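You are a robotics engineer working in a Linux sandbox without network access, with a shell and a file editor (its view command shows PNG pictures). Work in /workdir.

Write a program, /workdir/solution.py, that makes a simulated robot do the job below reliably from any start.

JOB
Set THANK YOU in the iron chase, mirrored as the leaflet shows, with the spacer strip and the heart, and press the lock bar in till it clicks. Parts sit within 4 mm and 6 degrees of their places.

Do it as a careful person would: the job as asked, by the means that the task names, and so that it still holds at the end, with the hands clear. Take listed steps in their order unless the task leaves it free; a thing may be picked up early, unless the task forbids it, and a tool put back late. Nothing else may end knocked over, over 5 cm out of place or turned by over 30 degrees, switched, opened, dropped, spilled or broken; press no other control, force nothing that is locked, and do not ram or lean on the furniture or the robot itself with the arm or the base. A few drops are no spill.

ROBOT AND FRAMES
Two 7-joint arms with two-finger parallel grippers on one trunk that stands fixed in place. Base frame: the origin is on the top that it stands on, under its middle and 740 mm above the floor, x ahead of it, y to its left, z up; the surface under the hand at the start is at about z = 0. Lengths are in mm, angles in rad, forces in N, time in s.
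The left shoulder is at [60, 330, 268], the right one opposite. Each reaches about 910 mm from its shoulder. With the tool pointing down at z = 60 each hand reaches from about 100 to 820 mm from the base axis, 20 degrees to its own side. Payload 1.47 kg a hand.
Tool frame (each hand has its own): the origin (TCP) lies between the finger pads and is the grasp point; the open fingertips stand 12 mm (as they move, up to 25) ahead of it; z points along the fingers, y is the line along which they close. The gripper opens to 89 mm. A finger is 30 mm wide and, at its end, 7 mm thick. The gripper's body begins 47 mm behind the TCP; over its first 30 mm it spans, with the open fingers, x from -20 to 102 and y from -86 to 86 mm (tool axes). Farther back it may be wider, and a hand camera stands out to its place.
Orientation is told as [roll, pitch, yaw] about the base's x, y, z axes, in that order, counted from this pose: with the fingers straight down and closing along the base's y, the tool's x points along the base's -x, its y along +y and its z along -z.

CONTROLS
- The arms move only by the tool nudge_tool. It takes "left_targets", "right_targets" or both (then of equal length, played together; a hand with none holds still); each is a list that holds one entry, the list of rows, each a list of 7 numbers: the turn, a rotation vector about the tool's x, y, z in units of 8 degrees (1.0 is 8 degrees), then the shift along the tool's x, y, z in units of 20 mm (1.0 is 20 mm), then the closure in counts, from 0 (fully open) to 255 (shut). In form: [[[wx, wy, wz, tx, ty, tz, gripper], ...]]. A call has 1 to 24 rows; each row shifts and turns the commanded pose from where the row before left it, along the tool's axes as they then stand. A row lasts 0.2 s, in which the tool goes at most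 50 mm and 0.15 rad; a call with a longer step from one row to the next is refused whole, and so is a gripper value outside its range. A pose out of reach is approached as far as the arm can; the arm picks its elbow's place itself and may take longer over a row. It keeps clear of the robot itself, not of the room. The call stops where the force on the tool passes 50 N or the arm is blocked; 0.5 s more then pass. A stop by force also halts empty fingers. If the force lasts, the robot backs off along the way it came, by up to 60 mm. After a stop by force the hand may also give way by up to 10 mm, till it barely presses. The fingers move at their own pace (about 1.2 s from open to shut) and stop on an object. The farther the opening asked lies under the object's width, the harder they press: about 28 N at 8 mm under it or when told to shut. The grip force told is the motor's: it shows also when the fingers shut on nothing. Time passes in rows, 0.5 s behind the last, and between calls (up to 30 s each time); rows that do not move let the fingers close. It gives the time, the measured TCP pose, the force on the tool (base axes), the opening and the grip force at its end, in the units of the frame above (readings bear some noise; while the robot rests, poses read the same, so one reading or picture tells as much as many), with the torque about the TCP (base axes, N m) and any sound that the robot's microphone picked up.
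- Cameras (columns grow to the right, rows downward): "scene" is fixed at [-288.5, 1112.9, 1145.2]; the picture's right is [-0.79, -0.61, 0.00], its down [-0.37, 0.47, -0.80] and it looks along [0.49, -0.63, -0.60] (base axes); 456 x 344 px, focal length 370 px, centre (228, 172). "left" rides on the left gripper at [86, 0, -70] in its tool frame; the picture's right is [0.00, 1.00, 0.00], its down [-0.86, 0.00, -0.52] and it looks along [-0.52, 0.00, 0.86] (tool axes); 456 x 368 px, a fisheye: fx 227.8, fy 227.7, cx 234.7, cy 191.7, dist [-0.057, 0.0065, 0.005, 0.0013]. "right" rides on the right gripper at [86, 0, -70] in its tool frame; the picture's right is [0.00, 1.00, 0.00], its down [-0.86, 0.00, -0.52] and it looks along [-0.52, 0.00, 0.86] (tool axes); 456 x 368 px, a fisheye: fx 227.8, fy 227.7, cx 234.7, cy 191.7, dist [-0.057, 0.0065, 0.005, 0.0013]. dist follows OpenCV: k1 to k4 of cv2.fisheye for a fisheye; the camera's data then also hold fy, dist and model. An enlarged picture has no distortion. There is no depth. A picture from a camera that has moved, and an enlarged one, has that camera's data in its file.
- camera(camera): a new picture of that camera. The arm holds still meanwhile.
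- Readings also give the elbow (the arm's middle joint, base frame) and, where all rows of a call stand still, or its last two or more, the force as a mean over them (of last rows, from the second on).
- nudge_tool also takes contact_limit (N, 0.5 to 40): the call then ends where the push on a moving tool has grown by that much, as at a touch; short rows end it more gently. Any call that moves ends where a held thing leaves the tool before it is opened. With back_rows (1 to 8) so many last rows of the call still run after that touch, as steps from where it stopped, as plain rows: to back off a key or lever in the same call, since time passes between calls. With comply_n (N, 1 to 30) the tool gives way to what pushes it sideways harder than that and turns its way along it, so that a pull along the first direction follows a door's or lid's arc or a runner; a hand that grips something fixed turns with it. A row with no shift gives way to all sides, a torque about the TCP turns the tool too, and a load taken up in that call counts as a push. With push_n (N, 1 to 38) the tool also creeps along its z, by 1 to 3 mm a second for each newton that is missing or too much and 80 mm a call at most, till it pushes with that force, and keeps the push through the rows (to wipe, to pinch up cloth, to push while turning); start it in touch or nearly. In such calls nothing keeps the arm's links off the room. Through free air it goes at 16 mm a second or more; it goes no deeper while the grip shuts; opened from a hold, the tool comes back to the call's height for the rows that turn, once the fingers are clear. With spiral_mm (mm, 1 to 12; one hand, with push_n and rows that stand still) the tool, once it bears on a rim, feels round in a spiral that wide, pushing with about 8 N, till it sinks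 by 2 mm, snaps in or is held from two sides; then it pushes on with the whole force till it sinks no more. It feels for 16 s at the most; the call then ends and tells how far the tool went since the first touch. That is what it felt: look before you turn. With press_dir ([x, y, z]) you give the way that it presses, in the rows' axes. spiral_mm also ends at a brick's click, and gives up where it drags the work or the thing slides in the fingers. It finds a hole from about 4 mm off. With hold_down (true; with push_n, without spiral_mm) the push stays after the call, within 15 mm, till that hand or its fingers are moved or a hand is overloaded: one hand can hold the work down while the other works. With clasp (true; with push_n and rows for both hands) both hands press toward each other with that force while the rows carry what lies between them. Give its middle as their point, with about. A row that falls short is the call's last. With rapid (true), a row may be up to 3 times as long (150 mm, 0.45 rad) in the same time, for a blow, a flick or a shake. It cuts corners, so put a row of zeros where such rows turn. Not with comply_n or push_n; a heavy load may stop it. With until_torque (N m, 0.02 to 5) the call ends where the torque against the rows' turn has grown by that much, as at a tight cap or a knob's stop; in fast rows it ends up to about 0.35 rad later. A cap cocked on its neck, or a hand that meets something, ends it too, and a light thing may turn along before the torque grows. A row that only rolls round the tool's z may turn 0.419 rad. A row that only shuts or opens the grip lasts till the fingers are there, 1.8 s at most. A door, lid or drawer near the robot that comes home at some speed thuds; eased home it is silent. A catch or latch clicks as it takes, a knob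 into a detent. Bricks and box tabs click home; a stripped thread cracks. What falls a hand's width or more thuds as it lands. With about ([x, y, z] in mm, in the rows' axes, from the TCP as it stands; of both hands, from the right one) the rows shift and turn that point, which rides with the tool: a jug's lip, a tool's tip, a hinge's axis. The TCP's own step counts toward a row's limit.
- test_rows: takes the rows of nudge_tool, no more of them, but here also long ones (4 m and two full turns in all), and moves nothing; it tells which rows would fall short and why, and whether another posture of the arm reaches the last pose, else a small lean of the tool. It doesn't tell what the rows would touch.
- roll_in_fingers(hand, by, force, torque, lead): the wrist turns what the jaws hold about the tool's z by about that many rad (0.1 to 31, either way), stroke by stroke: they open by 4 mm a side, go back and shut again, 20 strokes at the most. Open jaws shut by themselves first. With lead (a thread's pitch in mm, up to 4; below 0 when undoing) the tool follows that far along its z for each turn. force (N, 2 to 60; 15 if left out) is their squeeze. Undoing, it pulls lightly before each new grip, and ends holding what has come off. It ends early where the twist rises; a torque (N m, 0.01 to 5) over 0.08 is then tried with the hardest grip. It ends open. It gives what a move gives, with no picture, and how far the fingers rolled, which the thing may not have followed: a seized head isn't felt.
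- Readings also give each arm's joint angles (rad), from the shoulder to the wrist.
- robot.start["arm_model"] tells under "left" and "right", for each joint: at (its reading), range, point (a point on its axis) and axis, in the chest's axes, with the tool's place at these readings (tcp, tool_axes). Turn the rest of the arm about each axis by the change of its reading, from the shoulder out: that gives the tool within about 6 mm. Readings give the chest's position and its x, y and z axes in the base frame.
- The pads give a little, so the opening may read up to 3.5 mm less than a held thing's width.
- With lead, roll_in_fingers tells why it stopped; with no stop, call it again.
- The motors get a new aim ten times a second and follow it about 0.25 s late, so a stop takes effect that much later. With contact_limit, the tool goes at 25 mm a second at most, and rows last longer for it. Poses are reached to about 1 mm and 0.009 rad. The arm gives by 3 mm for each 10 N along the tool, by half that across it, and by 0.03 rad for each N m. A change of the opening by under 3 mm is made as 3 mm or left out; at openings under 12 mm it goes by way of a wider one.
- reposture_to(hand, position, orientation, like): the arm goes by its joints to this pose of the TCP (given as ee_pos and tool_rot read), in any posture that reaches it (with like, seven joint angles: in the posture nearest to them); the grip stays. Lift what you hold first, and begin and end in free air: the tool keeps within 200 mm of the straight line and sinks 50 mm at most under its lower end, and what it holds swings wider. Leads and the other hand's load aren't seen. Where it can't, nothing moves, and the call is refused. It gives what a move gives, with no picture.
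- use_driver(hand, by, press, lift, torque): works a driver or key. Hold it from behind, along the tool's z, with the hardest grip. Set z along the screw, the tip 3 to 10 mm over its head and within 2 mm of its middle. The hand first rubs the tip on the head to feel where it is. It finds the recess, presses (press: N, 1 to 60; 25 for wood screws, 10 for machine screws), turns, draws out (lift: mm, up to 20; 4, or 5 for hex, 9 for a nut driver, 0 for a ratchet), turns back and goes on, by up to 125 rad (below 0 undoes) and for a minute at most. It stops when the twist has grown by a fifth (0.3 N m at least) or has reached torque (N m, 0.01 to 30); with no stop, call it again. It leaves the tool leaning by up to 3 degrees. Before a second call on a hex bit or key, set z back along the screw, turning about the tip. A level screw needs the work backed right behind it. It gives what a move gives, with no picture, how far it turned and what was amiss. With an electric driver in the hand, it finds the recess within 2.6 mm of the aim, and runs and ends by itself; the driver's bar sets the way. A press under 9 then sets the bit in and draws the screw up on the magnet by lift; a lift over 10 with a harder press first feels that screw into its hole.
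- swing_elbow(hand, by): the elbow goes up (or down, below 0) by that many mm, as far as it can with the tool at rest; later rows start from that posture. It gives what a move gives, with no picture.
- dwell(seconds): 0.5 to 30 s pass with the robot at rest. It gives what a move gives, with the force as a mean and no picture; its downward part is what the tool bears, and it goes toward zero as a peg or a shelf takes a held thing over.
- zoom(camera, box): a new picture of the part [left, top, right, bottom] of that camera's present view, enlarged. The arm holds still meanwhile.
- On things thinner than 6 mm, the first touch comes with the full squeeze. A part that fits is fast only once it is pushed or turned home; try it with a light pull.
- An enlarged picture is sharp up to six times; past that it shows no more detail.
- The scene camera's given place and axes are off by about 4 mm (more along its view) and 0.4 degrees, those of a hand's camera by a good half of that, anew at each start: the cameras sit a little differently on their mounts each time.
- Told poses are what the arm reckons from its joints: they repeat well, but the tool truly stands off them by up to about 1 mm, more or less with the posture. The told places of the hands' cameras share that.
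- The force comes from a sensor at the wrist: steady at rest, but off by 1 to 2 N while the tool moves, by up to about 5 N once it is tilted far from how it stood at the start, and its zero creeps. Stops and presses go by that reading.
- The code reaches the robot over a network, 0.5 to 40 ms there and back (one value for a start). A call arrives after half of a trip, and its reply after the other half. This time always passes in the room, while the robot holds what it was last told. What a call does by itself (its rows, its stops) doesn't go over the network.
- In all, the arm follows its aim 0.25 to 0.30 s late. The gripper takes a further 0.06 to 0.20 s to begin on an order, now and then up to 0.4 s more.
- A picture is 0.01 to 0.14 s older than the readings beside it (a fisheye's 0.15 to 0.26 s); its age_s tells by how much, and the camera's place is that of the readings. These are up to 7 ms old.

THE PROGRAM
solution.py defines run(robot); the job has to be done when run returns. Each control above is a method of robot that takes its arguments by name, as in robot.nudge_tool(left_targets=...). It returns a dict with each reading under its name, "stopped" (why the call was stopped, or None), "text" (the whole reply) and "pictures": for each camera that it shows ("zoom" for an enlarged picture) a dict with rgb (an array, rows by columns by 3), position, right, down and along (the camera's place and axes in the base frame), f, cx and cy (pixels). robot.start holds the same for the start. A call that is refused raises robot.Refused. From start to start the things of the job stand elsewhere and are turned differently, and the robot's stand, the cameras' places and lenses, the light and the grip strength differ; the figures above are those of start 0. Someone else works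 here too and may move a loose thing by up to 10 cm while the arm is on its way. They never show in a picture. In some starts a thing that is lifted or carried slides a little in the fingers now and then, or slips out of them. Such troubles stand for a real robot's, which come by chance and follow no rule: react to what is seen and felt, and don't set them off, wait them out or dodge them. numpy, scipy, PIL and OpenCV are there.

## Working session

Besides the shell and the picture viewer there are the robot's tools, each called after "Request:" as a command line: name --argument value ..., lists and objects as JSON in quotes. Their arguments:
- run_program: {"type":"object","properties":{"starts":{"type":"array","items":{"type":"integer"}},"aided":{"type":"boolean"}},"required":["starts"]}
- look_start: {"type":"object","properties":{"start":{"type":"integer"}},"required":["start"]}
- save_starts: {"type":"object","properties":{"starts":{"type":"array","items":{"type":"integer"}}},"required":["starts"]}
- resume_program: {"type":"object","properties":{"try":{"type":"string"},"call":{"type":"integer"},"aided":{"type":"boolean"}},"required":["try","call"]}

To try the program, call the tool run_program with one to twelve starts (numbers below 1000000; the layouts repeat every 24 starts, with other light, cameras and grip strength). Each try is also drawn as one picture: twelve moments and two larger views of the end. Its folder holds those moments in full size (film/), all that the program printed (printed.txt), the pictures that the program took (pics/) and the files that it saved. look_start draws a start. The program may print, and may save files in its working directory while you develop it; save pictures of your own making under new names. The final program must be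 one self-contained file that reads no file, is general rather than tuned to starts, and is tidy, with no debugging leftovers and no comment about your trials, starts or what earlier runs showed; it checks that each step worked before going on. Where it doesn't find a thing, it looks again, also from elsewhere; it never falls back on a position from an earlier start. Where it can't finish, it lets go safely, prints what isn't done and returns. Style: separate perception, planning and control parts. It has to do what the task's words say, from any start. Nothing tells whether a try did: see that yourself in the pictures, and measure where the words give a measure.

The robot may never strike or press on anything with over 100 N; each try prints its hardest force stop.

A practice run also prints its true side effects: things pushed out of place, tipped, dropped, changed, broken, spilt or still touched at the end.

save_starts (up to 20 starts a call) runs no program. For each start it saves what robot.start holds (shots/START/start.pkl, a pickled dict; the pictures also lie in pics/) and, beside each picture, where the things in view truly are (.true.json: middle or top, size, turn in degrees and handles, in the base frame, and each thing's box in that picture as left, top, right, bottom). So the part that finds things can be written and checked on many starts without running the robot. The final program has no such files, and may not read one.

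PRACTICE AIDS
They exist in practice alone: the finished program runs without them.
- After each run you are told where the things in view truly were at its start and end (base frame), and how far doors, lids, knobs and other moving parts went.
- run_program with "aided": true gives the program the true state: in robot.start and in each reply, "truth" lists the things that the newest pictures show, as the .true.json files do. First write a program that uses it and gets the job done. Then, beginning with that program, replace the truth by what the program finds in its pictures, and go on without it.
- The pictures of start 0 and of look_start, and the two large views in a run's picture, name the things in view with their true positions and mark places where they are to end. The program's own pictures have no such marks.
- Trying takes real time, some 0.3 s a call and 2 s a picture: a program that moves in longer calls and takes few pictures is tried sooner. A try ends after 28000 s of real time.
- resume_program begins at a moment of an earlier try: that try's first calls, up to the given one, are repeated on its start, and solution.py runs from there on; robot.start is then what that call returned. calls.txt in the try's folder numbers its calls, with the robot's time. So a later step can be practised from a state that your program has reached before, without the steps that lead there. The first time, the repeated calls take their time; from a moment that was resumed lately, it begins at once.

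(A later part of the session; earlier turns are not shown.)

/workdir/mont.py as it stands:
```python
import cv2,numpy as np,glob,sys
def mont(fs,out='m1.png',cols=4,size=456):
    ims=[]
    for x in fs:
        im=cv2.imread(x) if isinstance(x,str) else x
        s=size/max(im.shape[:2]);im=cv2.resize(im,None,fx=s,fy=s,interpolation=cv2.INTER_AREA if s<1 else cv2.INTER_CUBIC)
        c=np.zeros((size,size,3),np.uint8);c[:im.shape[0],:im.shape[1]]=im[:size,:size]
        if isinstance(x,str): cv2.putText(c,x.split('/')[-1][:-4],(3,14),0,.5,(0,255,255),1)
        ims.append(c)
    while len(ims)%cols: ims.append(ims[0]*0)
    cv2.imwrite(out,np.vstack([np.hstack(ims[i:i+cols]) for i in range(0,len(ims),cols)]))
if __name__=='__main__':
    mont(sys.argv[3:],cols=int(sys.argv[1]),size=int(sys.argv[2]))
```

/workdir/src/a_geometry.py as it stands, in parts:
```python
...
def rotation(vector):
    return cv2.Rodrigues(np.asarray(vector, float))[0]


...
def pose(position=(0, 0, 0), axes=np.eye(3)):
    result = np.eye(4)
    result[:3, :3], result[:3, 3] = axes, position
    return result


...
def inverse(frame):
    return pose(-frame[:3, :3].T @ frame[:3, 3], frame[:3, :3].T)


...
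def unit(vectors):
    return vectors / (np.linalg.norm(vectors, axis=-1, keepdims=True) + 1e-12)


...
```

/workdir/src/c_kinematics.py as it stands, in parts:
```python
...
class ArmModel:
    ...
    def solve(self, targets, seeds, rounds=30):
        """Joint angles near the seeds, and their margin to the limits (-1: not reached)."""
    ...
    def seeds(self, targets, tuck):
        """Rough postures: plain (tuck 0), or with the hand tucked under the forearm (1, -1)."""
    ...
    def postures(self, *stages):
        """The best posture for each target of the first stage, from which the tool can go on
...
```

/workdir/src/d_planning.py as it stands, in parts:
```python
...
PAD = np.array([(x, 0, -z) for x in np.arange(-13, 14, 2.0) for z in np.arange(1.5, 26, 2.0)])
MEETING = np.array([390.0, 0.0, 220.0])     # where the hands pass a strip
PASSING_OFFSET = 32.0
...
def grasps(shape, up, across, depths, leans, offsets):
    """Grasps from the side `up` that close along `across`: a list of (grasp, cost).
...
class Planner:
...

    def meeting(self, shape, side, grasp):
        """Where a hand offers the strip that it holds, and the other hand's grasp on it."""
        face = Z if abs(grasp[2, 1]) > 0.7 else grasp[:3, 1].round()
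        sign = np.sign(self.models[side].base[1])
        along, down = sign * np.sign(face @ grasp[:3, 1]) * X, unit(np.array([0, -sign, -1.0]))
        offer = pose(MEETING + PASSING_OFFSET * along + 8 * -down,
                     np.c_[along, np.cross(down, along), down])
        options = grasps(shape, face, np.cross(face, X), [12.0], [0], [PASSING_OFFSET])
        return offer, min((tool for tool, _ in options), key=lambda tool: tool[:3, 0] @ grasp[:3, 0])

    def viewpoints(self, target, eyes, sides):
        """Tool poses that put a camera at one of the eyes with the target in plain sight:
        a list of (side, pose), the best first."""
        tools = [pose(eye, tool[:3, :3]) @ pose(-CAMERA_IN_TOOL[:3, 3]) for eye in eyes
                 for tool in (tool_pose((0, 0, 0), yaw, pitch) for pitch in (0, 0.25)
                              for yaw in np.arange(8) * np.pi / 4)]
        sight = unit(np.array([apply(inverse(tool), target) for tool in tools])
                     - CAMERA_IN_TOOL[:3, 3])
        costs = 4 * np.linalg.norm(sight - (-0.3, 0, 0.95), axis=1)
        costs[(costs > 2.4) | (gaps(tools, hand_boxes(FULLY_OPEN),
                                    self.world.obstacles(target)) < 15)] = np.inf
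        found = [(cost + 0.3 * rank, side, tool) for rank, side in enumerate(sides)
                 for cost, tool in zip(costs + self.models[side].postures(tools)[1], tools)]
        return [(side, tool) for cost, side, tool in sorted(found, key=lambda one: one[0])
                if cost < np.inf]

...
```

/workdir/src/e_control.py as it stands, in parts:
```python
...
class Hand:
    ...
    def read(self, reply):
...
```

```bash
cd /workdir; wc -l src/*; sed -i "s/l=T\['wood type leaflet'\]\['centre'\]/l=T.get('wood type leaflet',dict(centre=np.add(m['centre'],[274,190,0])))['centre']/" dev/plan.py
cat > dev/t8.py <<'E'
exec(open('dev/plan.py').read().split("def one")[0])
w,P=world_of(0)
for M in ([390,0,220],[450,0,220],[330,0,220],[390,0,300]):
  for side,m in P.models.items():
    sign=np.sign(m.base[1])
    for c in (1,-1):
        down=unit(np.array([0,-sign,-1.]));T=pose(np.array(M)+32*c*X,np.c_[c*X,np.cross(down,c*X),down])
        q,cost=m.postures([T@pose(-150*Z)],[T]);j,mg=m.solve(T[None],m.seeds(T[None],0));j2,mg2=m.solve((T@pose(-150*Z))[None],j)
        print(M,side,c,cost,j[0],mg,j2[0],mg2)
print(m.middle,m.half_range)
E
python3 dev/t8.py
```

```text
  229 src/a_geometry.py
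  268 src/b1_fitting.py
  420 src/b2_search.py
  107 src/c_kinematics.py
  318 src/d_planning.py
  100 src/e_control.py
  383 src/f_job.py
 1825 total
[390, 0, 220] left 1 [0.] [ 0.78 -0.11 -0.24  2.37  1.06  0.74 -0.24] [0.79] [ 0.65 -0.4  -0.38  2.32  0.71  1.06 -0.04] [0.83]
[390, 0, 220] left -1 [2.68] [ 1.49 -0.45 -0.8   2.61  0.72  0.43 -3.07] [-0.02] [ 1.06 -0.79 -0.63  2.54  0.32  0.89 -2.8 ] [0.25]
[390, 0, 220] right 1 [0.] [ 0.78 -0.11 -0.24  2.37  1.06  0.74 -0.24] [0.79] [ 0.65 -0.4  -0.38  2.32  0.71  1.06 -0.04] [0.83]
[390, 0, 220] right -1 [2.67] [ 1.49 -0.45 -0.8   2.61  0.71  0.43 -3.07] [-0.02] [ 1.05 -0.79 -0.63  2.54  0.32  0.89 -2.8 ] [0.25]
[450, 0, 220] left 1 [0.] [ 0.59  0.06 -0.14  2.17  1.05  0.83 -0.27] [0.99] [ 0.48 -0.17 -0.29  2.12  0.81  1.15 -0.14] [1.04]
[450, 0, 220] left -1 [inf] [ 0.93 -0.13 -0.38  2.38  1.04  0.71 -3.37] [-0.31] [ 1.3  -0.68 -0.88  2.38  0.24  0.87 -2.82] [0.24]
[450, 0, 220] right 1 [0.] [ 0.59  0.06 -0.14  2.17  1.05  0.83 -0.27] [0.99] [ 0.48 -0.17 -0.29  2.12  0.81  1.15 -0.14] [1.04]
[450, 0, 220] right -1 [inf] [ 0.93 -0.13 -0.38  2.39  1.04  0.71 -3.37] [-0.31] [ 1.3  -0.68 -0.88  2.38  0.24  0.87 -2.82] [0.24]
[330, 0, 220] left 1 [0.] [ 0.99 -0.3  -0.34  2.56  1.02  0.6  -0.14] [0.6] [ 0.76 -0.65 -0.41  2.51  0.57  0.99  0.13] [0.65]
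[330, 0, 220] left -1 [2.28] [ 1.47 -0.63 -0.68  2.79  0.51  0.31 -2.81] [0.25] [ 0.99 -1.   -0.5   2.7   0.26  0.91 -2.66] [0.4]
[330, 0, 220] right 1 [0.] [ 0.99 -0.3  -0.34  2.56  1.02  0.6  -0.14] [0.6] [ 0.76 -0.65 -0.41  2.51  0.57  0.99  0.13] [0.65]
[330, 0, 220] right -1 [2.27] [ 1.47 -0.63 -0.68  2.8   0.51  0.31 -2.81] [0.25] [ 0.99 -1.   -0.5   2.7   0.26  0.91 -2.66] [0.4]
[390, 0, 300] left 1 [0.] [ 0.75 -0.23 -0.22  2.28  0.87  0.85  0.  ] [0.88] [ 0.65 -0.42 -0.37  2.13  0.64  1.22  0.12] [1.02]
[390, 0, 300] left -1 [2.08] [ 1.28 -0.52 -0.58  2.5   0.53  0.63 -2.82] [0.23] [ 1.07 -0.78 -0.56  2.34  0.3   1.07 -2.68] [0.38]
[390, 0, 300] right 1 [0.] [ 0.75 -0.23 -0.22  2.28  0.87  0.85  0.  ] [0.88] [ 0.65 -0.42 -0.37  2.14  0.64  1.22  0.12] [1.02]
[390, 0, 300] right -1 [2.08] [ 1.28 -0.53 -0.58  2.5   0.53  0.63 -2.82] [0.23] [ 1.06 -0.78 -0.57  2.34  0.3   1.07 -2.68] [0.38]
[0.   0.02 0.   1.55 0.   0.72 0.  ] [3.05 2.04 3.05 1.61 3.05 2.38 3.05]
```

```bash
cd /workdir; python3 - <<'E'
p='/workdir/src/d_planning.py';s=open(p).read()
a=s.index("    def meeting");b=s.index("    def viewpoints")
s=s[:a]+'''    def meeting(self, shape, side, grasp):
        """Where a hand offers the strip that it holds, and the other hand's grasp on it.

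        The hands lean 45 degrees apart, with their cameras toward opposite ends of the strip.
        """
        face = Z if abs(grasp[2, 1]) > 0.7 else grasp[:3, 1].round()
        taking = min((tool for tool, _ in grasps(shape, face, np.cross(face, X), [12.0], [0],
                                                 [PASSING_OFFSET])),
                     key=lambda tool: tool[:3, 0] @ grasp[:3, 0])
        giver, taker = sorted(self.models.values(), key=lambda model: model is not self.models[side])
        sign = np.sign(giver.base[1])
        along, down = sign * np.sign(face @ grasp[:3, 1]) * X, unit(np.array([0, -sign, -1.0]))
        offers = np.array([pose(MEETING, rotation(angle * Z)) @ pose(
            PASSING_OFFSET * along - 8 * down, np.c_[along, np.cross(down, along), down])
            for angle in (0, 0.3, -0.3, 0.6, -0.6)])
        takes = offers @ inverse(grasp) @ taking
        costs = giver.postures(offers)[1] + taker.postures(takes @ pose(-150 * Z), takes)[1]
        return offers[np.argmin(costs)], taking

'''+s[b:]
s=s.replace("MEETING = np.array([390.0, 0.0, 220.0])","MEETING = np.array([370.0, 0.0, 200.0])")
open(p,'w').write(s)
E
time python3 dev/plan.py
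```

```text
0 4s T:l1 H:l1 A:l3 N:l1 K:l1 sp:r0 Y:l1 O:l1 U:r1 he:r1 lo:l2H0r1
1 6s T:l1 H:r1 A:l2 N:r6>r1 K:l3 sp:r0 Y:l1 O:l1 U:l1 he:r1 lo:l2H1l1
2 4s T:l1 H:r1 A:r4~ N:r1 K:l3 sp:NONE Y:r1 O:l3~ U:? he:r1 lo:l3H1r1
3 4s T:l1 H:r1 A:l1 N:r1 K:l1 sp:l0 Y:l1 O:r1 U:r2 he:l1 lo:l2H0l1
4 4s T:r1 H:l1 A:r3~ N:l1 K:l1 sp:l5>l0 Y:l1 O:l1 U:? he:r2 lo:l2H0r1
5 4s T:l1 H:l5>l1 A:l1 N:r1 K:l3 sp:l0 Y:l1 O:l1 U:r2 he:l1 lo:l1
6 3s T:r3 H:r3 A:r3 N:r3~ K:r2 sp:r2 Y:r3 O:r3 U:r3 he:r3 lo:l2H0r3
7 5s T:l1 H:l1 A:r6~>l1 N:r1 K:l3~ sp:l2 Y:r1 O:l2 U:l1 he:l1 lo:l2H0l1
8 4s T:l1 H:l1 A:r3~ N:r1 K:l1 sp:l0 Y:l1 O:l1 U:l1 he:l1 lo:l4H1l1
9 3s T:r3~ H:l1 A:l1 N:r1 K:l1 sp:l0 Y:l3~ O:l3 U:l1 he:l1 lo:l2H0l1
10 3s T:r1 H:l1 A:l1 N:l1 K:l5~ sp:l0 Y:l1 O:l1 U:l3~ he:r1 lo:l2H0l1multiprocessing.pool.RemoteTraceback: 
"""
Traceback (most recent call last):
  File "/workdir/dev/plan.py", line 21, in one
    w,P=world_of(s);o=[];t0=time.time()
        ~~~~~~~~^^^
  File "/workdir/dev/plan.py", line 8, in world_of
    w=World([np.zeros(2)]+[m.base for m in M.values()]);m=T['green work mat']
                                                          ~^^^^^^^^^^^^^^^^^^
KeyError: 'green work mat'
"""

The above exception was the direct cause of the following exception:

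Traceback (most recent call last):
  File "/workdir/dev/plan.py", line 41, in <module>
    for o in Pool(2).imap(one,[int(a) for a in sys.argv[1:]] or range(24)): print(o)
             ~~~~~~~~~~~~^^^^^^^^^^^^^^^^^^^^^^^^^^^^^^^^^^^^^^^^^^^^^^^^^
KeyError: 'green work mat'

real	0m23.344s
user	0m45.199s
sys	0m0.702s
```

```bash
cd /workdir; ./build.sh
```

```text
1898 solution.py
```

Request:
run_program --starts '[0]' --aided true

```text
start 0: the program ran to its end; ended at 1203 s after 769 calls; force stops 0; side effects: none; picture: runs/011_start0/film.png
truly, at the start (base frame, mm): iron chase middle [295.0, 150.0, 18.0], turned -90.0 degrees; letter t block middle [494.0, 337.0, 20.0], turned -112.0 degrees; letter h block middle [349.0, -5.0, 20.0], turned -102.0 degrees; letter a block middle [195.0, 473.0, 16.0], turned -158.0 degrees; letter n block middle [137.0, 35.0, 12.0], turned -172.0 degrees; letter k block middle [221.0, 561.0, 20.0], turned 134.0 degrees; letter y block middle [339.0, 359.0, 20.0], turned -84.0 degrees; letter o block middle [416.0, 303.0, 20.0], turned -75.0 degrees; letter u block middle [238.0, -94.0, 20.0], turned -6.0 degrees; heart block middle [357.0, -91.0, 20.0], turned -75.0 degrees; spacer strip middle [207.0, 305.0, 17.0], turned 158.0 degrees; lock bar middle [399.0, 413.0, 16.0], turned 89.0 degrees; letter l block middle [360.0, 510.0, 20.0], turned -100.0 degrees; green work mat middle [360.0, 150.0, 4.0], turned -90.0 degrees; letter e block middle [275.0, 370.0, 20.0], turned -86.0 degrees; wood type leaflet middle [634.0, 340.0, 133.0], turned -90.0 degrees
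truly, at the end (base frame, mm): iron chase middle [295.0, 150.0, 18.0], turned -90.0 degrees; letter t block middle [329.0, 92.0, 24.0], turned -90.0 degrees; letter h block middle [327.0, 120.0, 24.0], turned 90.0 degrees; letter a block middle [329.0, 149.0, 24.0], turned -90.0 degrees; letter n block middle [329.0, 178.0, 24.0], turned 90.0 degrees; letter k block middle [329.0, 206.0, 24.0], turned -90.0 degrees; letter y block middle [339.0, 359.0, 20.0], turned -84.0 degrees; letter o block middle [416.0, 303.0, 20.0], turned -75.0 degrees; letter u block middle [238.0, -94.0, 20.0], turned -6.0 degrees; heart block middle [357.0, -91.0, 20.0], turned -75.0 degrees; spacer strip middle [371.0, 0.0, 17.0], turned 0.0 degrees; lock bar middle [399.0, 413.0, 16.0], turned 89.0 degrees; letter l block middle [360.0, 510.0, 20.0], turned -100.0 degrees
s line, as far along as the tool got left joints allow a turn about the tool's z of: [6.283, -0.524] stopped in row 6 (left hand): the force on the tool changed by as much as was asked; the commanded pose now lies on the row's line, as far along as the tool got [0.0, 0.6, -0.8]
Again: the spacer met something on its way down.
#736 1146s held spacer 0.92 [-0.00 -0.44 1.82 r[ 0.1 -0.9  0.4]] w8.8
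#738 1150s   ! nudge_tool ['left_targets'] stopped in row 6 (left hand): the force on the tool changed by as much as was asked; the commanded pose now lies on the row's line, as far along as the tool got left joints allow a turn about the tool's z of: [1.571, -4.887] stopped in row 6 (left hand): the force on the tool changed by as much as was asked; the commanded pose now lies on the row's line, as far along as the tool got [-0.4, 0.2, 0.3]
#738 1150s release spacer [147.55 71.24 -2.51 r[-0.8  1.2 90.3]] F [-0.4  0.2  0.3]
#744 1155s measure spacer True 0.95 (375.7,0.7,18.5 y0.0 T0.3) true(372,1,17.0 y0 T0) vs guess [0.54 -0.42 -0.76 r[-0.1 -0.2 -0.2]]
#744 1155s PICK spacer left cost 0.0 open 23.0 tuck 0 grasp [-0.   0.  22.5] [-1.  0.  0.] goal False
#753 1172s held spacer 0.98 [-0.72 0.04 -1.23 r[ 0.1 -0.4 -0.2]] w8.8
#755 1172s chase 0.85 264 (295.7,148.6,16.7 y-90.1 T1.2) true(295,150,18.0 y-90 T0) [0.19 0.08 0.19 r[-0.1  0.  -0. ]]
#757 1175s   ! nudge_tool ['left_targets'] stopped in row 6 (left hand): the force on the tool changed by as much as was asked; the commanded pose now lies on the row's line, as far along as the tool got left joints allow a turn about the tool's z of: [6.109, -0.524] stopped in row 6 (left hand): the force on the tool changed by as much as was asked; the commanded pose now lies on the row's line, as far along as the tool got [-0.4, 0.4, -0.4]
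Again: the spacer met something on its way down.
#762 1186s held spacer 0.93 [0.14 -0.31 0.41 r[0.1 0.2 0.1]] w8.8
#764 1190s   ! nudge_tool ['left_targets'] stopped in row 7 (left hand): the force on the tool changed by as much as was asked; the commanded pose now lies on the row's line, as far along as the tool got left joints allow a turn about the tool's z of: [1.571, -4.887] stopped in row 7 (left hand): the force on the tool changed by as much as was asked; the commanded pose now lies on the row's line, as far along as the tool got [0.0, 0.1, 0.3]
#764 1190s release spacer [148.44 70.44 -4.05 r[-0.7  0.9 90.5]] F [0.  0.1 0.3]
Not done: the spacer is not set.
#769 1203s real 1195 cpu 58
```

```bash
cd /workdir; python3 - <<'E'
p='dev/hook.py';s=open(p).read()
s=s.replace("""_log('  !',name,[x for x in k if x.endswith('targets')],o.get('stopped'),' '.join(extra)[:260],o.get(('left' if 'left_targets' in k else 'right')+'_wrist_force'))""","""_log('  !',name[:6],str(o.get('stopped'))[:60],' '.join(e for e in extra if 'joints allow' not in e and not e.startswith('stopped in'))[:200],o.get(('left' if 'left_targets' in k else 'right')+'_wrist_force'))""")
open(p,'w').write(s)
E
cut -c1-190 runs/011_start0/printed.txt | head -62
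```

```text
#6 17s mount left [-0.69 1.70 -1.42 r[-0.   0.1  0. ]]
#11 24s mount left [-0.69 1.70 -1.42 r[-0.   0.1  0. ]]
#19 35s mount right [0.08 0.42 -2.26 r[-0.1 -0.1  0.2]]
#23 35s world [536. 133. 552.] chase (292.9,152.2,19.8 y-89.8 T2.3) missing [] off []
#28 49s measure T True 0.95 (493.2,335.7,17.0 y-112.6 T0.5) true(494,337,18.4 y-112 T0) vs guess [1.63 2.64 -0.83 r[-1.7 -0.7  0.1]]
#28 49s PICK T left cost 0.0 open 56.0 tuck 0 grasp [ 2.   0.  25.2] [-1.  0.  0.] goal False
#34 58s held T 0.91 [1.10 0.22 -0.09 r[-0.  -0.4 -0.1]] w42.0
#36 58s chase 0.55 465 (294.1,152.3,19.9 y-90.3 T0.6) true(295,150,18.0 y-90 T0) [-0.07 1.18 0.05 r[-2.9  0.4 -0.5]]
Again: the chase is not where it was.
#39 69s held T 0.86 [-0.22 -0.24 0.66 r[ 0.1 -1.1 -0. ]] w42.0
#41 73s   ! nudge_tool ['left_targets'] stopped in row 7 (left hand): the force on the tool changed by as much as was asked; the commanded pose now lies on the row's line, as far along as th
#41 73s release T [94.42 97.65 -12.54 r[-1.6  2.3 90. ]] F [-0.2  0.1  0.2]
#50 80s world [536. 133. 552.] chase (295.5,153.3,18.6 y-90.2 T0.6) missing [] off [('spacer', '(224.6,305.1,9.6 y160.1 T2.6)', 'true(207,305,17.0 y158 T7)')]
#53 85s measure T True 0.94 (425.2,0.6,16.8 y0.3 T0.6) true(424,1,18.4 y0 T0) vs guess [-0.20 0.08 -0.84 r[ 0.2 -0.6  0.1]]
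#53 85s PICK T left cost 0.0 open 56.0 tuck 0 grasp [ 2.   0.  25.2] [-1.  0.  0.] goal False
#60 102s held T 0.89 [0.73 0.28 -1.08 r[-0.2 -0.2  0.1]] w42.0
#62 102s chase 0.54 467 (294.7,151.3,18.6 y-90.4 T0.5) true(295,150,18.0 y-90 T0) [1.96 -0.77 0.11 r[-0.6 -0.3 -0.1]]
Again: the chase is not where it was.
#65 112s held T 0.32 [-0.85 -0.43 1.70 r[ 0.1 -1.9  0.1]] w42.0
#67 116s   ! nudge_tool ['left_targets'] stopped in row 7 (left hand): the force on the tool changed by as much as was asked; the commanded pose now lies on the row's line, as far along as t
#67 116s release T [95.06 96.10 -3.42 r[-0.1 -0.5 90. ]] F [-0.5  0.4  0.5]
#76 123s world [536. 133. 552.] chase (295.3,151.6,17.5 y-90.2 T0.7) missing [] off [('spacer', '(224.8,299.9,18.0 y160.2 T2.9)', 'true(207,305,17.0 y158 T7)')]
#79 128s measure T True 0.92 (426.0,0.1,16.9 y-0.3 T0.5) true(425,0,18.4 y0 T0) vs guess [0.84 0.01 -1.83 r[ 0.2  0.1 -0.1]]
#79 128s PICK T left cost 0.0 open 56.0 tuck 0 grasp [ 2.   0.  25.2] [-1.  0.  0.] goal False
#86 145s held T 0.91 [0.08 0.21 -0.60 r[-0.  -0.6 -0. ]] w42.0
#88 145s chase 0.76 466 (294.6,148.5,16.3 y-90.2 T0.3) true(295,150,18.0 y-90 T0) [3.09 -0.72 -1.17 r[ 0.4 -0.6  0.1]]
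#91 150s release T [-0.58 -0.05 3.79 r[-0.1 -0.  -0. ]] F [-1.5  1.7  0.9]
#95 153s measure T True 0.89 (328.4,91.5,20.6 y-90.3 T1.0) true(329,93,22.4 y-90 T0) vs guess [-0.72 -0.13 -0.24 r[-0.5 -1.1 -0.1]]
#99 162s measure H True 0.90 (349.3,-3.5,16.8 y77.8 T0.4) true(349,-5,18.4 y-102 T0) vs guess [-2.09 -2.23 -4.53 r[ 1.6  0.  -0.8]]
#99 162s PICK H left cost 0.0 open 56.0 tuck 0 grasp [ 0.   0.  25.2] [-1.  0.  0.] goal False
#106 176s held H 0.92 [-0.61 0.21 -0.23 r[-0.   0.7 -0. ]] w42.0
#108 176s chase 0.79 392 (294.6,148.4,16.3 y-90.4 T0.6) true(295,150,18.0 y-90 T0) [0.11 0.07 0.01 r[ 0.3  0.  -0.2]]
#111 180s release H [-0.56 0.03 8.41 r[0.  0.3 0.2]] F [-1.9  0.6 -0.5]
#115 184s measure H True 0.90 (327.6,119.4,21.0 y-90.4 T0.3) true(328,121,22.4 y90 T0) vs guess [-1.37 -0.95 -0.14 r[-0.4 -0.4 -0.1]]
#118 190s reposture left True 1 [172. 475. 200.]
#120 192s measure A True 0.83 (197.7,475.1,14.4 y-158.1 T14.4) true(195,473,14.3 y-158 T14) vs guess [-4.51 1.39 -2.56 r[-0.8 -0.4 -0.2]]
#120 192s PICK A left cost 2.0 open 56.0 tuck 1 grasp [ 0.   0.  25.2] [1. 0. 0.] goal False
#126 200s REFUSED reposture_to it found no way there; nothing moved
#126 200s reposture left False 0 [326. 149. 200.]
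Again: the arm did not get there.
#128 201s REFUSED reposture_to it found no way there; nothing moved
#128 201s reposture left False 0 [375.   0. 200.]
#130 202s REFUSED reposture_to it found no way there; nothing moved
#130 202s reposture left False 0 [375.   0. 200.]
#131 204s   ! nudge_tool ['left_targets'] None left joints allow a turn about the tool's z of: [4.014, -0.175] heard: thud [-0.4, -0.5, 0.0]
Again: the A slipped out.
#133 205s REFUSED reposture_to it found no way there; nothing moved
#133 205s reposture left False 0 [148. 522. 221.]
#135 211s reposture left True 0 [242. 428. 221.]
#140 212s world [536. 133. 552.] chase (294.6,148.4,16.3 y-90.4 T0.6) missing ['A'] off [('spacer', '(224.8,299.9,18.0 y160.2 T2.9)', 'true(207,305,17.0 y158 T7)')]
#141 217s mount left [-0.69 1.70 -1.42 r[-0.   0.1  0. ]]
#157 225s mount left [-0.69 1.70 -1.42 r[-0.   0.1  0. ]]
#171 237s mount right [0.08 0.42 -2.26 r[-0.1 -0.1  0.2]]
#183 243s mount right [0.08 0.42 -2.26 r[-0.1 -0.1  0.2]]
#190 243s world [536. 133. 552.] chase (293.5,152.1,21.3 y-89.9 T3.0) missing [] off []
#195 256s measure A True 0.89 (184.8,493.2,13.0 y115.9 T18.3) true(186,492,14.3 y116 T19) vs guess [-0.52 -1.44 -1.40 r[-0.9 -0.  -0.3]]
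#195 256s PICK A left cost 0.9 open 56.0 tuck 0 grasp [ 0.   0.  25.2] [-1.  0.  0.] goal False
#202 268s held A 0.85 [-0.22 0.31 -0.56 r[-0.  -0.2 -0.1]] w42.0
#204 268s chase 0.50 296 (294.3,151.5,21.2 y-90.1 T1.1) true(295,150,18.0 y-90 T0) [0.59 0.79 -0.18 r[-1.8  0.1 -0.2]]
#206 269s held A 0.86 [0.50 0.04 0.10 r[-0.   0.1  0.1]] w42.0
#208 269s chase 0.46 287 (296.2,148.8,19.9 y-90.4 T2.8) true(295,150,18.0 y-90 T0) [1.03 0.89 0.50 r[-0.3  0.5  0.1]]
#210 273s   ! nudge_tool ['left_targets'] stopped in row 8 (left hand): the force on the tool changed by as much as was asked; the commanded pose now lies on the row's line, as far along as 
```

View /workdir/runs/011_start0/film.png

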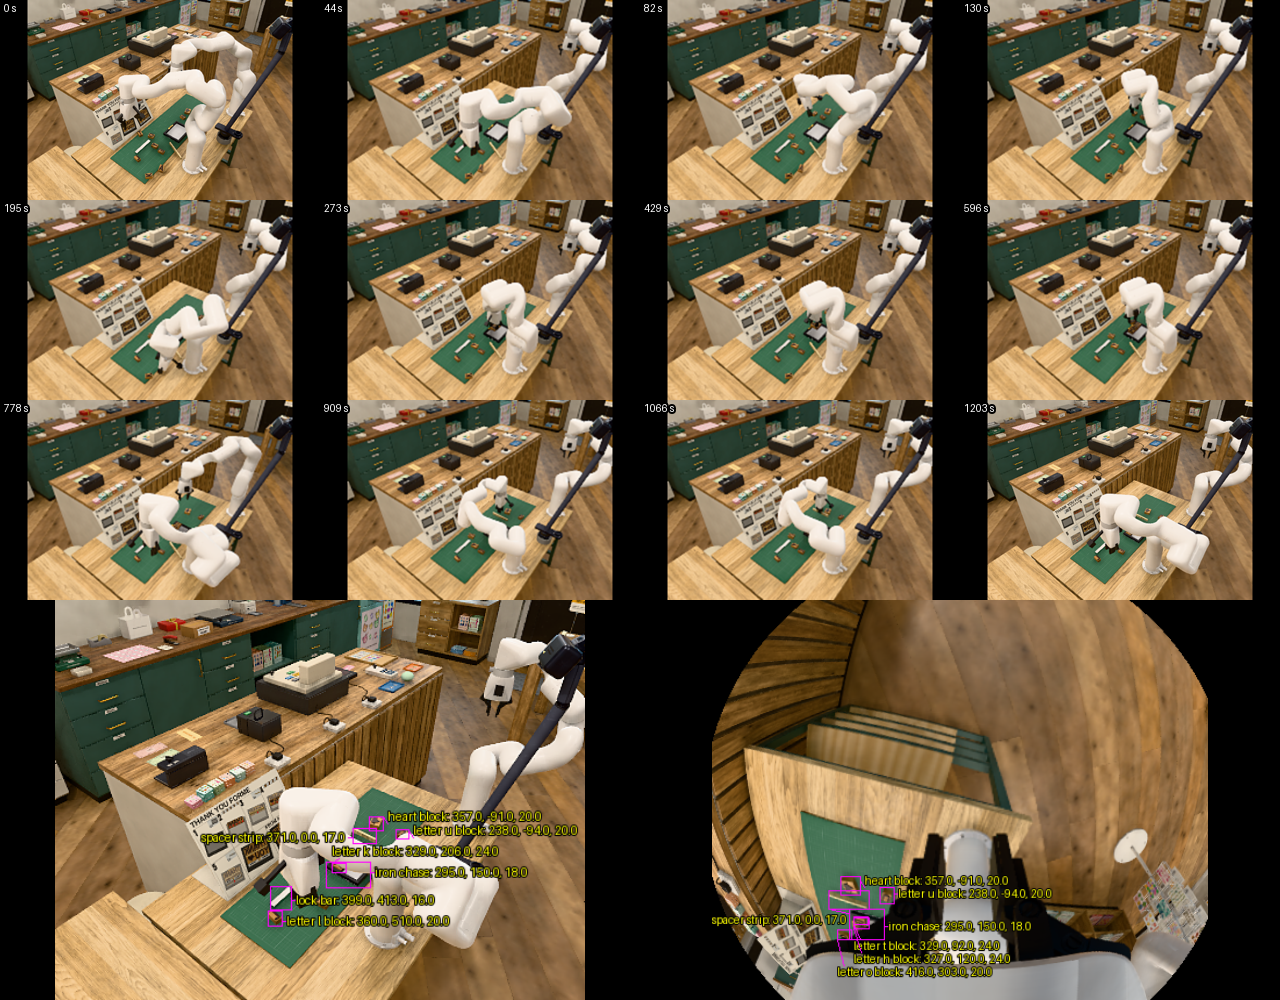

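```bash
cd /workdir && ls && wc -l src/*.py && cat src/a_geometry.py
```

```text
base.py
build.sh
dev
kin0.py
m1.png
mont.py
pics
runs
shots
solution.py
src
start0
summ.py
summ.txt
  229 src/a_geometry.py
  268 src/b1_fitting.py
  420 src/b2_search.py
  107 src/c_kinematics.py
  327 src/d_planning.py
  100 src/e_control.py
  383 src/f_job.py
 1834 total
"""Sets THANK YOU, mirrored, in the iron chase and presses the lock bar home.

Lengths are in mm, angles in rad, poses are 4 x 4 matrices.  The file has five
parts: geometry and models, perception, planning, control, and the job itself.
"""
from contextlib import suppress
from copy import copy
from dataclasses import dataclass, field, replace
from functools import cache
from itertools import product

import cv2
import numpy as np
from scipy.spatial.transform import Rotation

# =============================================================================
# Geometry and models
# =============================================================================

X, Y, Z = np.eye(3)
TOOL_DOWN = np.diag([-1.0, 1.0, -1.0])
CORNERS = np.array([(x, y, z) for x in (-1, 1) for y in (-1, 1) for z in (-1, 1)], float)


def rotation(vector):
    return cv2.Rodrigues(np.asarray(vector, float))[0]


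def rotation_vector(matrix):
    return Rotation.from_matrix(matrix).as_rotvec()


def pose(position=(0, 0, 0), axes=np.eye(3)):
    result = np.eye(4)
    result[:3, :3], result[:3, 3] = axes, position
    return result


def turn(vector):
    return pose(axes=rotation(vector))


def inverse(frame):
    return pose(-frame[:3, :3].T @ frame[:3, 3], frame[:3, :3].T)


def apply(frame, points):
    return np.asarray(points, float) @ frame[:3, :3].T + frame[:3, 3]


def unit(vectors):
    return vectors / (np.linalg.norm(vectors, axis=-1, keepdims=True) + 1e-12)


def wrap(angle):
    return (angle + np.pi) % (2 * np.pi) - np.pi


def distance(a, b):
    """The shift and the angle between two poses."""
    return (np.linalg.norm(a[:3, 3] - b[:3, 3]),
            np.linalg.norm(rotation_vector(a[:3, :3].T @ b[:3, :3])))


def tool_pose(position, yaw, pitch=0.0):
    """Fingers down; at yaw 0 the camera is on the robot's side of the hand."""
    return pose(position, rotation(yaw * Z) @ rotation(pitch * Y) @ TOOL_DOWN)


def heading(frame):
    return np.arctan2(frame[1, 0], frame[0, 0])


def upper_axis(frame):
    """Which of a frame's own six directions points up most."""
    k = np.argmax(abs(frame[2, :3]))
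    return np.eye(3)[k] * np.sign(frame[2, k])


def raised(frame, height):
    return pose(max(height - frame[2, 3], 0) * Z) @ frame


def box(low, high):
    """A box is a pose and half its size."""
    return pose((np.array(low) + high) / 2), abs(np.array(high) - low) / 2


def placed(frame, boxes):
    return [(frame @ middle, half) for middle, half in boxes]


def arc(x, y, radius, first, last, steps=8):
    angles = np.radians(np.linspace(first, last, steps + 1))
    return [(x + radius * np.cos(a), y + radius * np.sin(a)) for a in angles]


def heart_outline():
    t = np.linspace(2 * np.pi, 0, 28, endpoint=False)
    height = 13 * np.cos(t) - 5 * np.cos(2 * t) - 2 * np.cos(3 * t) - np.cos(4 * t)
    return list(zip(17.1 * np.sin(t) ** 3, 1.15 * height + 2.5))


def rectangle(x0, y0, x1, y1):
    return [(x0, y0), (x1, y0), (x1, y1), (x0, y1)]


@dataclass(eq=False)
class Shape:
    """A box about its middle (x wide, y toward the head, z up).

    The face outlines, counter-clockwise and holes clockwise, stand `relief` above it.
    """
    name: str
    size: tuple
    face: list = field(default_factory=list)
    relief: float = 0.0
    reversible: bool = False

    def __post_init__(self):
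        self.half = np.array(self.size) / 2
        self.face = [np.array(outline, float) for outline in self.face]
        self.boxes = [box(-self.half, self.half)]
        if self.relief:
            x, y, z = self.half - (2, 2.5, 0)
            self.boxes.append(box((-x, -y, z), (x, y, z + self.relief)))

    def corners(self, frame, margin=0.0):
        return apply(frame, CORNERS * (self.half + margin))


def block(name, width, *face, reversible=False):
    return Shape(name, (width, 42.0, 20.0), list(face), 3.3, reversible)


BLOCKS = {shape.name: shape for shape in (
    block("T", 27.0, [(-11.5, 18.5), (-11.5, 12.3), (-3.2, 12.3), (-3.2, -18.5), (3.2, -18.5),
                      (3.2, 12.3), (11.5, 12.3), (11.5, 18.5)]),
    block("H", 28.0, [(-12, 18.5), (-12, -18.5), (-5.8, -18.5), (-5.8, -3.1), (5.8, -3.1),
                      (5.8, -18.5), (12, -18.5), (12, 18.5), (5.8, 18.5), (5.8, 3.1),
                      (-5.8, 3.1), (-5.8, 18.5)], reversible=True),
    block("A", 30.0, [(-3.4, 18.5), (-13, -18.5), (-6.5, -18.5), (-4.4, -10.5), (4.4, -10.5),
                      (6.5, -18.5), (13, -18.5), (3.4, 18.5)],
          [(0, 6.5), (2.9, -4.7), (-2.9, -4.7)]),
    block("N", 29.0, [(-12.5, 18.5), (-12.5, -18.5), (-5.4, -18.5), (6.3, 5.3), (6.3, -18.5),
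                      (12.5, -18.5), (12.5, 18.5), (5.4, 18.5), (-6.3, -5.3), (-6.3, 18.5)],
          reversible=True),
    block("K", 26.0, [(-11, 18.5), (-1.6, 1.6), (-11, -18.5), (-4.3, -18.5), (2.2, -4.7),
                      (4.8, -4.7), (4.8, -18.5), (11, -18.5), (11, 18.5), (4.8, 18.5), (4.8, 3),
                      (-4.4, 18.5)]),
    block("Y", 28.5, [(-12.25, 18.5), (-3.3, -1.8), (-3.3, -18.5), (3.3, -18.5), (3.3, -1.8),
                      (12.25, 18.5), (5.5, 18.5), (0, 6.3), (-5.5, 18.5)]),
    block("O", 30.5, arc(0, 5.25, 13.25, 0, 180) + arc(0, -5.25, 13.25, 180, 360),
          arc(0, 5.25, 7.05, 180, 0) + arc(0, -5.25, 7.05, 360, 180), reversible=True),
    block("U", 27.5, [(-11.75, 18.5)] + arc(0, -6.75, 11.75, 180, 360)
          + [(11.75, 18.5), (5.55, 18.5)] + arc(0, -6.75, 5.55, 360, 180) + [(-5.55, 18.5)]),
    block("heart", 53.5, heart_outline(), arc(21.45, 0, 2.5, 0, 315, 7),
          arc(-21.45, 0, 2.5, 0, 315, 7)),
    block("L", 22.5, [(3.05, 18.5), (3.05, -12.3), (-9.25, -12.3), (-9.25, -18.5),
                      (9.25, -18.5), (9.25, 18.5)]),
    block("E", 24.5, [(-10.25, 18.5), (-10.25, 12.3), (4.05, 12.3), (4.05, 3.1), (-7, 3.1),
                      (-7, -3.1), (4.05, -3.1), (4.05, -12.3), (-10.25, -12.3), (-10.25, -18.5),
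                      (10.25, -18.5), (10.25, 18.5)]),
)}
SPACER = Shape("spacer", (140.0, 9.0, 18.0), reversible=True)
LOCK_BAR = Shape("lock bar", (138.0, 16.0, 20.0), reversible=True)
CHASE = Shape("chase", (168.0, 136.0, 19.0), [rectangle(-26.4, 57, 26.4, 66.8)])
STRIPS = (SPACER, LOCK_BAR)

BED = np.array([71.15, 55.15])          # half the room inside the chase
BED_Z = 4.0 - CHASE.half[2]             # its floor, from the chase's middle
BEVEL, RIM_BEVEL = 0.6, 0.3
MAT_TOP = 8.0
# The leaflet's steps: lines from the head to the foot, each from right to left (mirrored).
LINES = ([BLOCKS[name] for name in "THANK"], [SPACER],
         [BLOCKS[name] for name in ("Y", "O", "U", "heart")], [LOCK_BAR])
STEPS = [shape for line in LINES for shape in line]

FINGER_HALF_WIDTH = 15.0
FINGER_THICKNESS = 7.0
FULLY_OPEN = 88.8
CAMERA_IN_TOOL = pose((86, 0, -70), np.array([[0, -0.857, -0.515], [1, 0, 0], [0, -0.515, 0.857]]))


def fingertip(opening):
    """How far the fingertips stand ahead of the TCP; their links swing on an arc."""
    return np.sqrt(55.0 ** 2 - (opening / 2 - 8.5) ** 2) - 30.4


def finger_boxes(opening, margin=0.0):
    inner, tip, x = opening / 2, fingertip(opening), FINGER_HALF_WIDTH
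    boxes = []
    for sign in (1, -1):
        boxes += [box((-x, sign * inner, tip - 17), (x, sign * (inner + FINGER_THICKNESS), tip)),
                  box((-x, sign * inner, tip - 42), (x, sign * (inner + 14), tip - 17)),
                  box((-19, sign * inner, -47), (19, sign * (inner + 36), tip - 38))]
    return [(middle, half + margin) for middle, half in boxes]


def hand_boxes(opening):
    """The fingers, and with 3 mm to spare the gripper's body, the camera and the wrist."""
    return finger_boxes(opening) + [box((-23, -89, -80), (23, 89, -44)),
                                    box((0, -45, -110), (105, 45, -44)),
                                    box((-50, -58, -260), (50, 58, -77))]


def slot_of(shape):
    """A part's place in the chase, with all parts pushed to the head and to the right."""
    top = BED[1]
    for line in LINES:
        if shape in line:
            before = sum(other.size[0] for other in line[:line.index(shape)])
            x = BED[0] - before - shape.half[0] if shape.relief else 0.0
            return pose((x, top - shape.half[1], BED_Z + shape.half[2]))
        top -= line[0].size[1]


def chase_boxes():
    x, y, z = CHASE.half
    return [box((-x, -y, -z), (x, y, BED_Z))] + [
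        wall for sign in (1, -1) for wall in (box((sign * BED[0], -y, -z), (sign * x, y, z)),
                                              box((-x, sign * BED[1], -z), (x, sign * y, z)))]


def nearest_twin(shape, frame, reference):
    """Of the poses in which a part's outline looks the same, the one nearest the reference."""
    axes = np.eye(3) if shape in STRIPS else [Z] if shape.reversible else []
    return min([frame] + [frame @ turn(np.pi * axis) for axis in axes],
               key=lambda twin: distance(twin, reference)[1])
```

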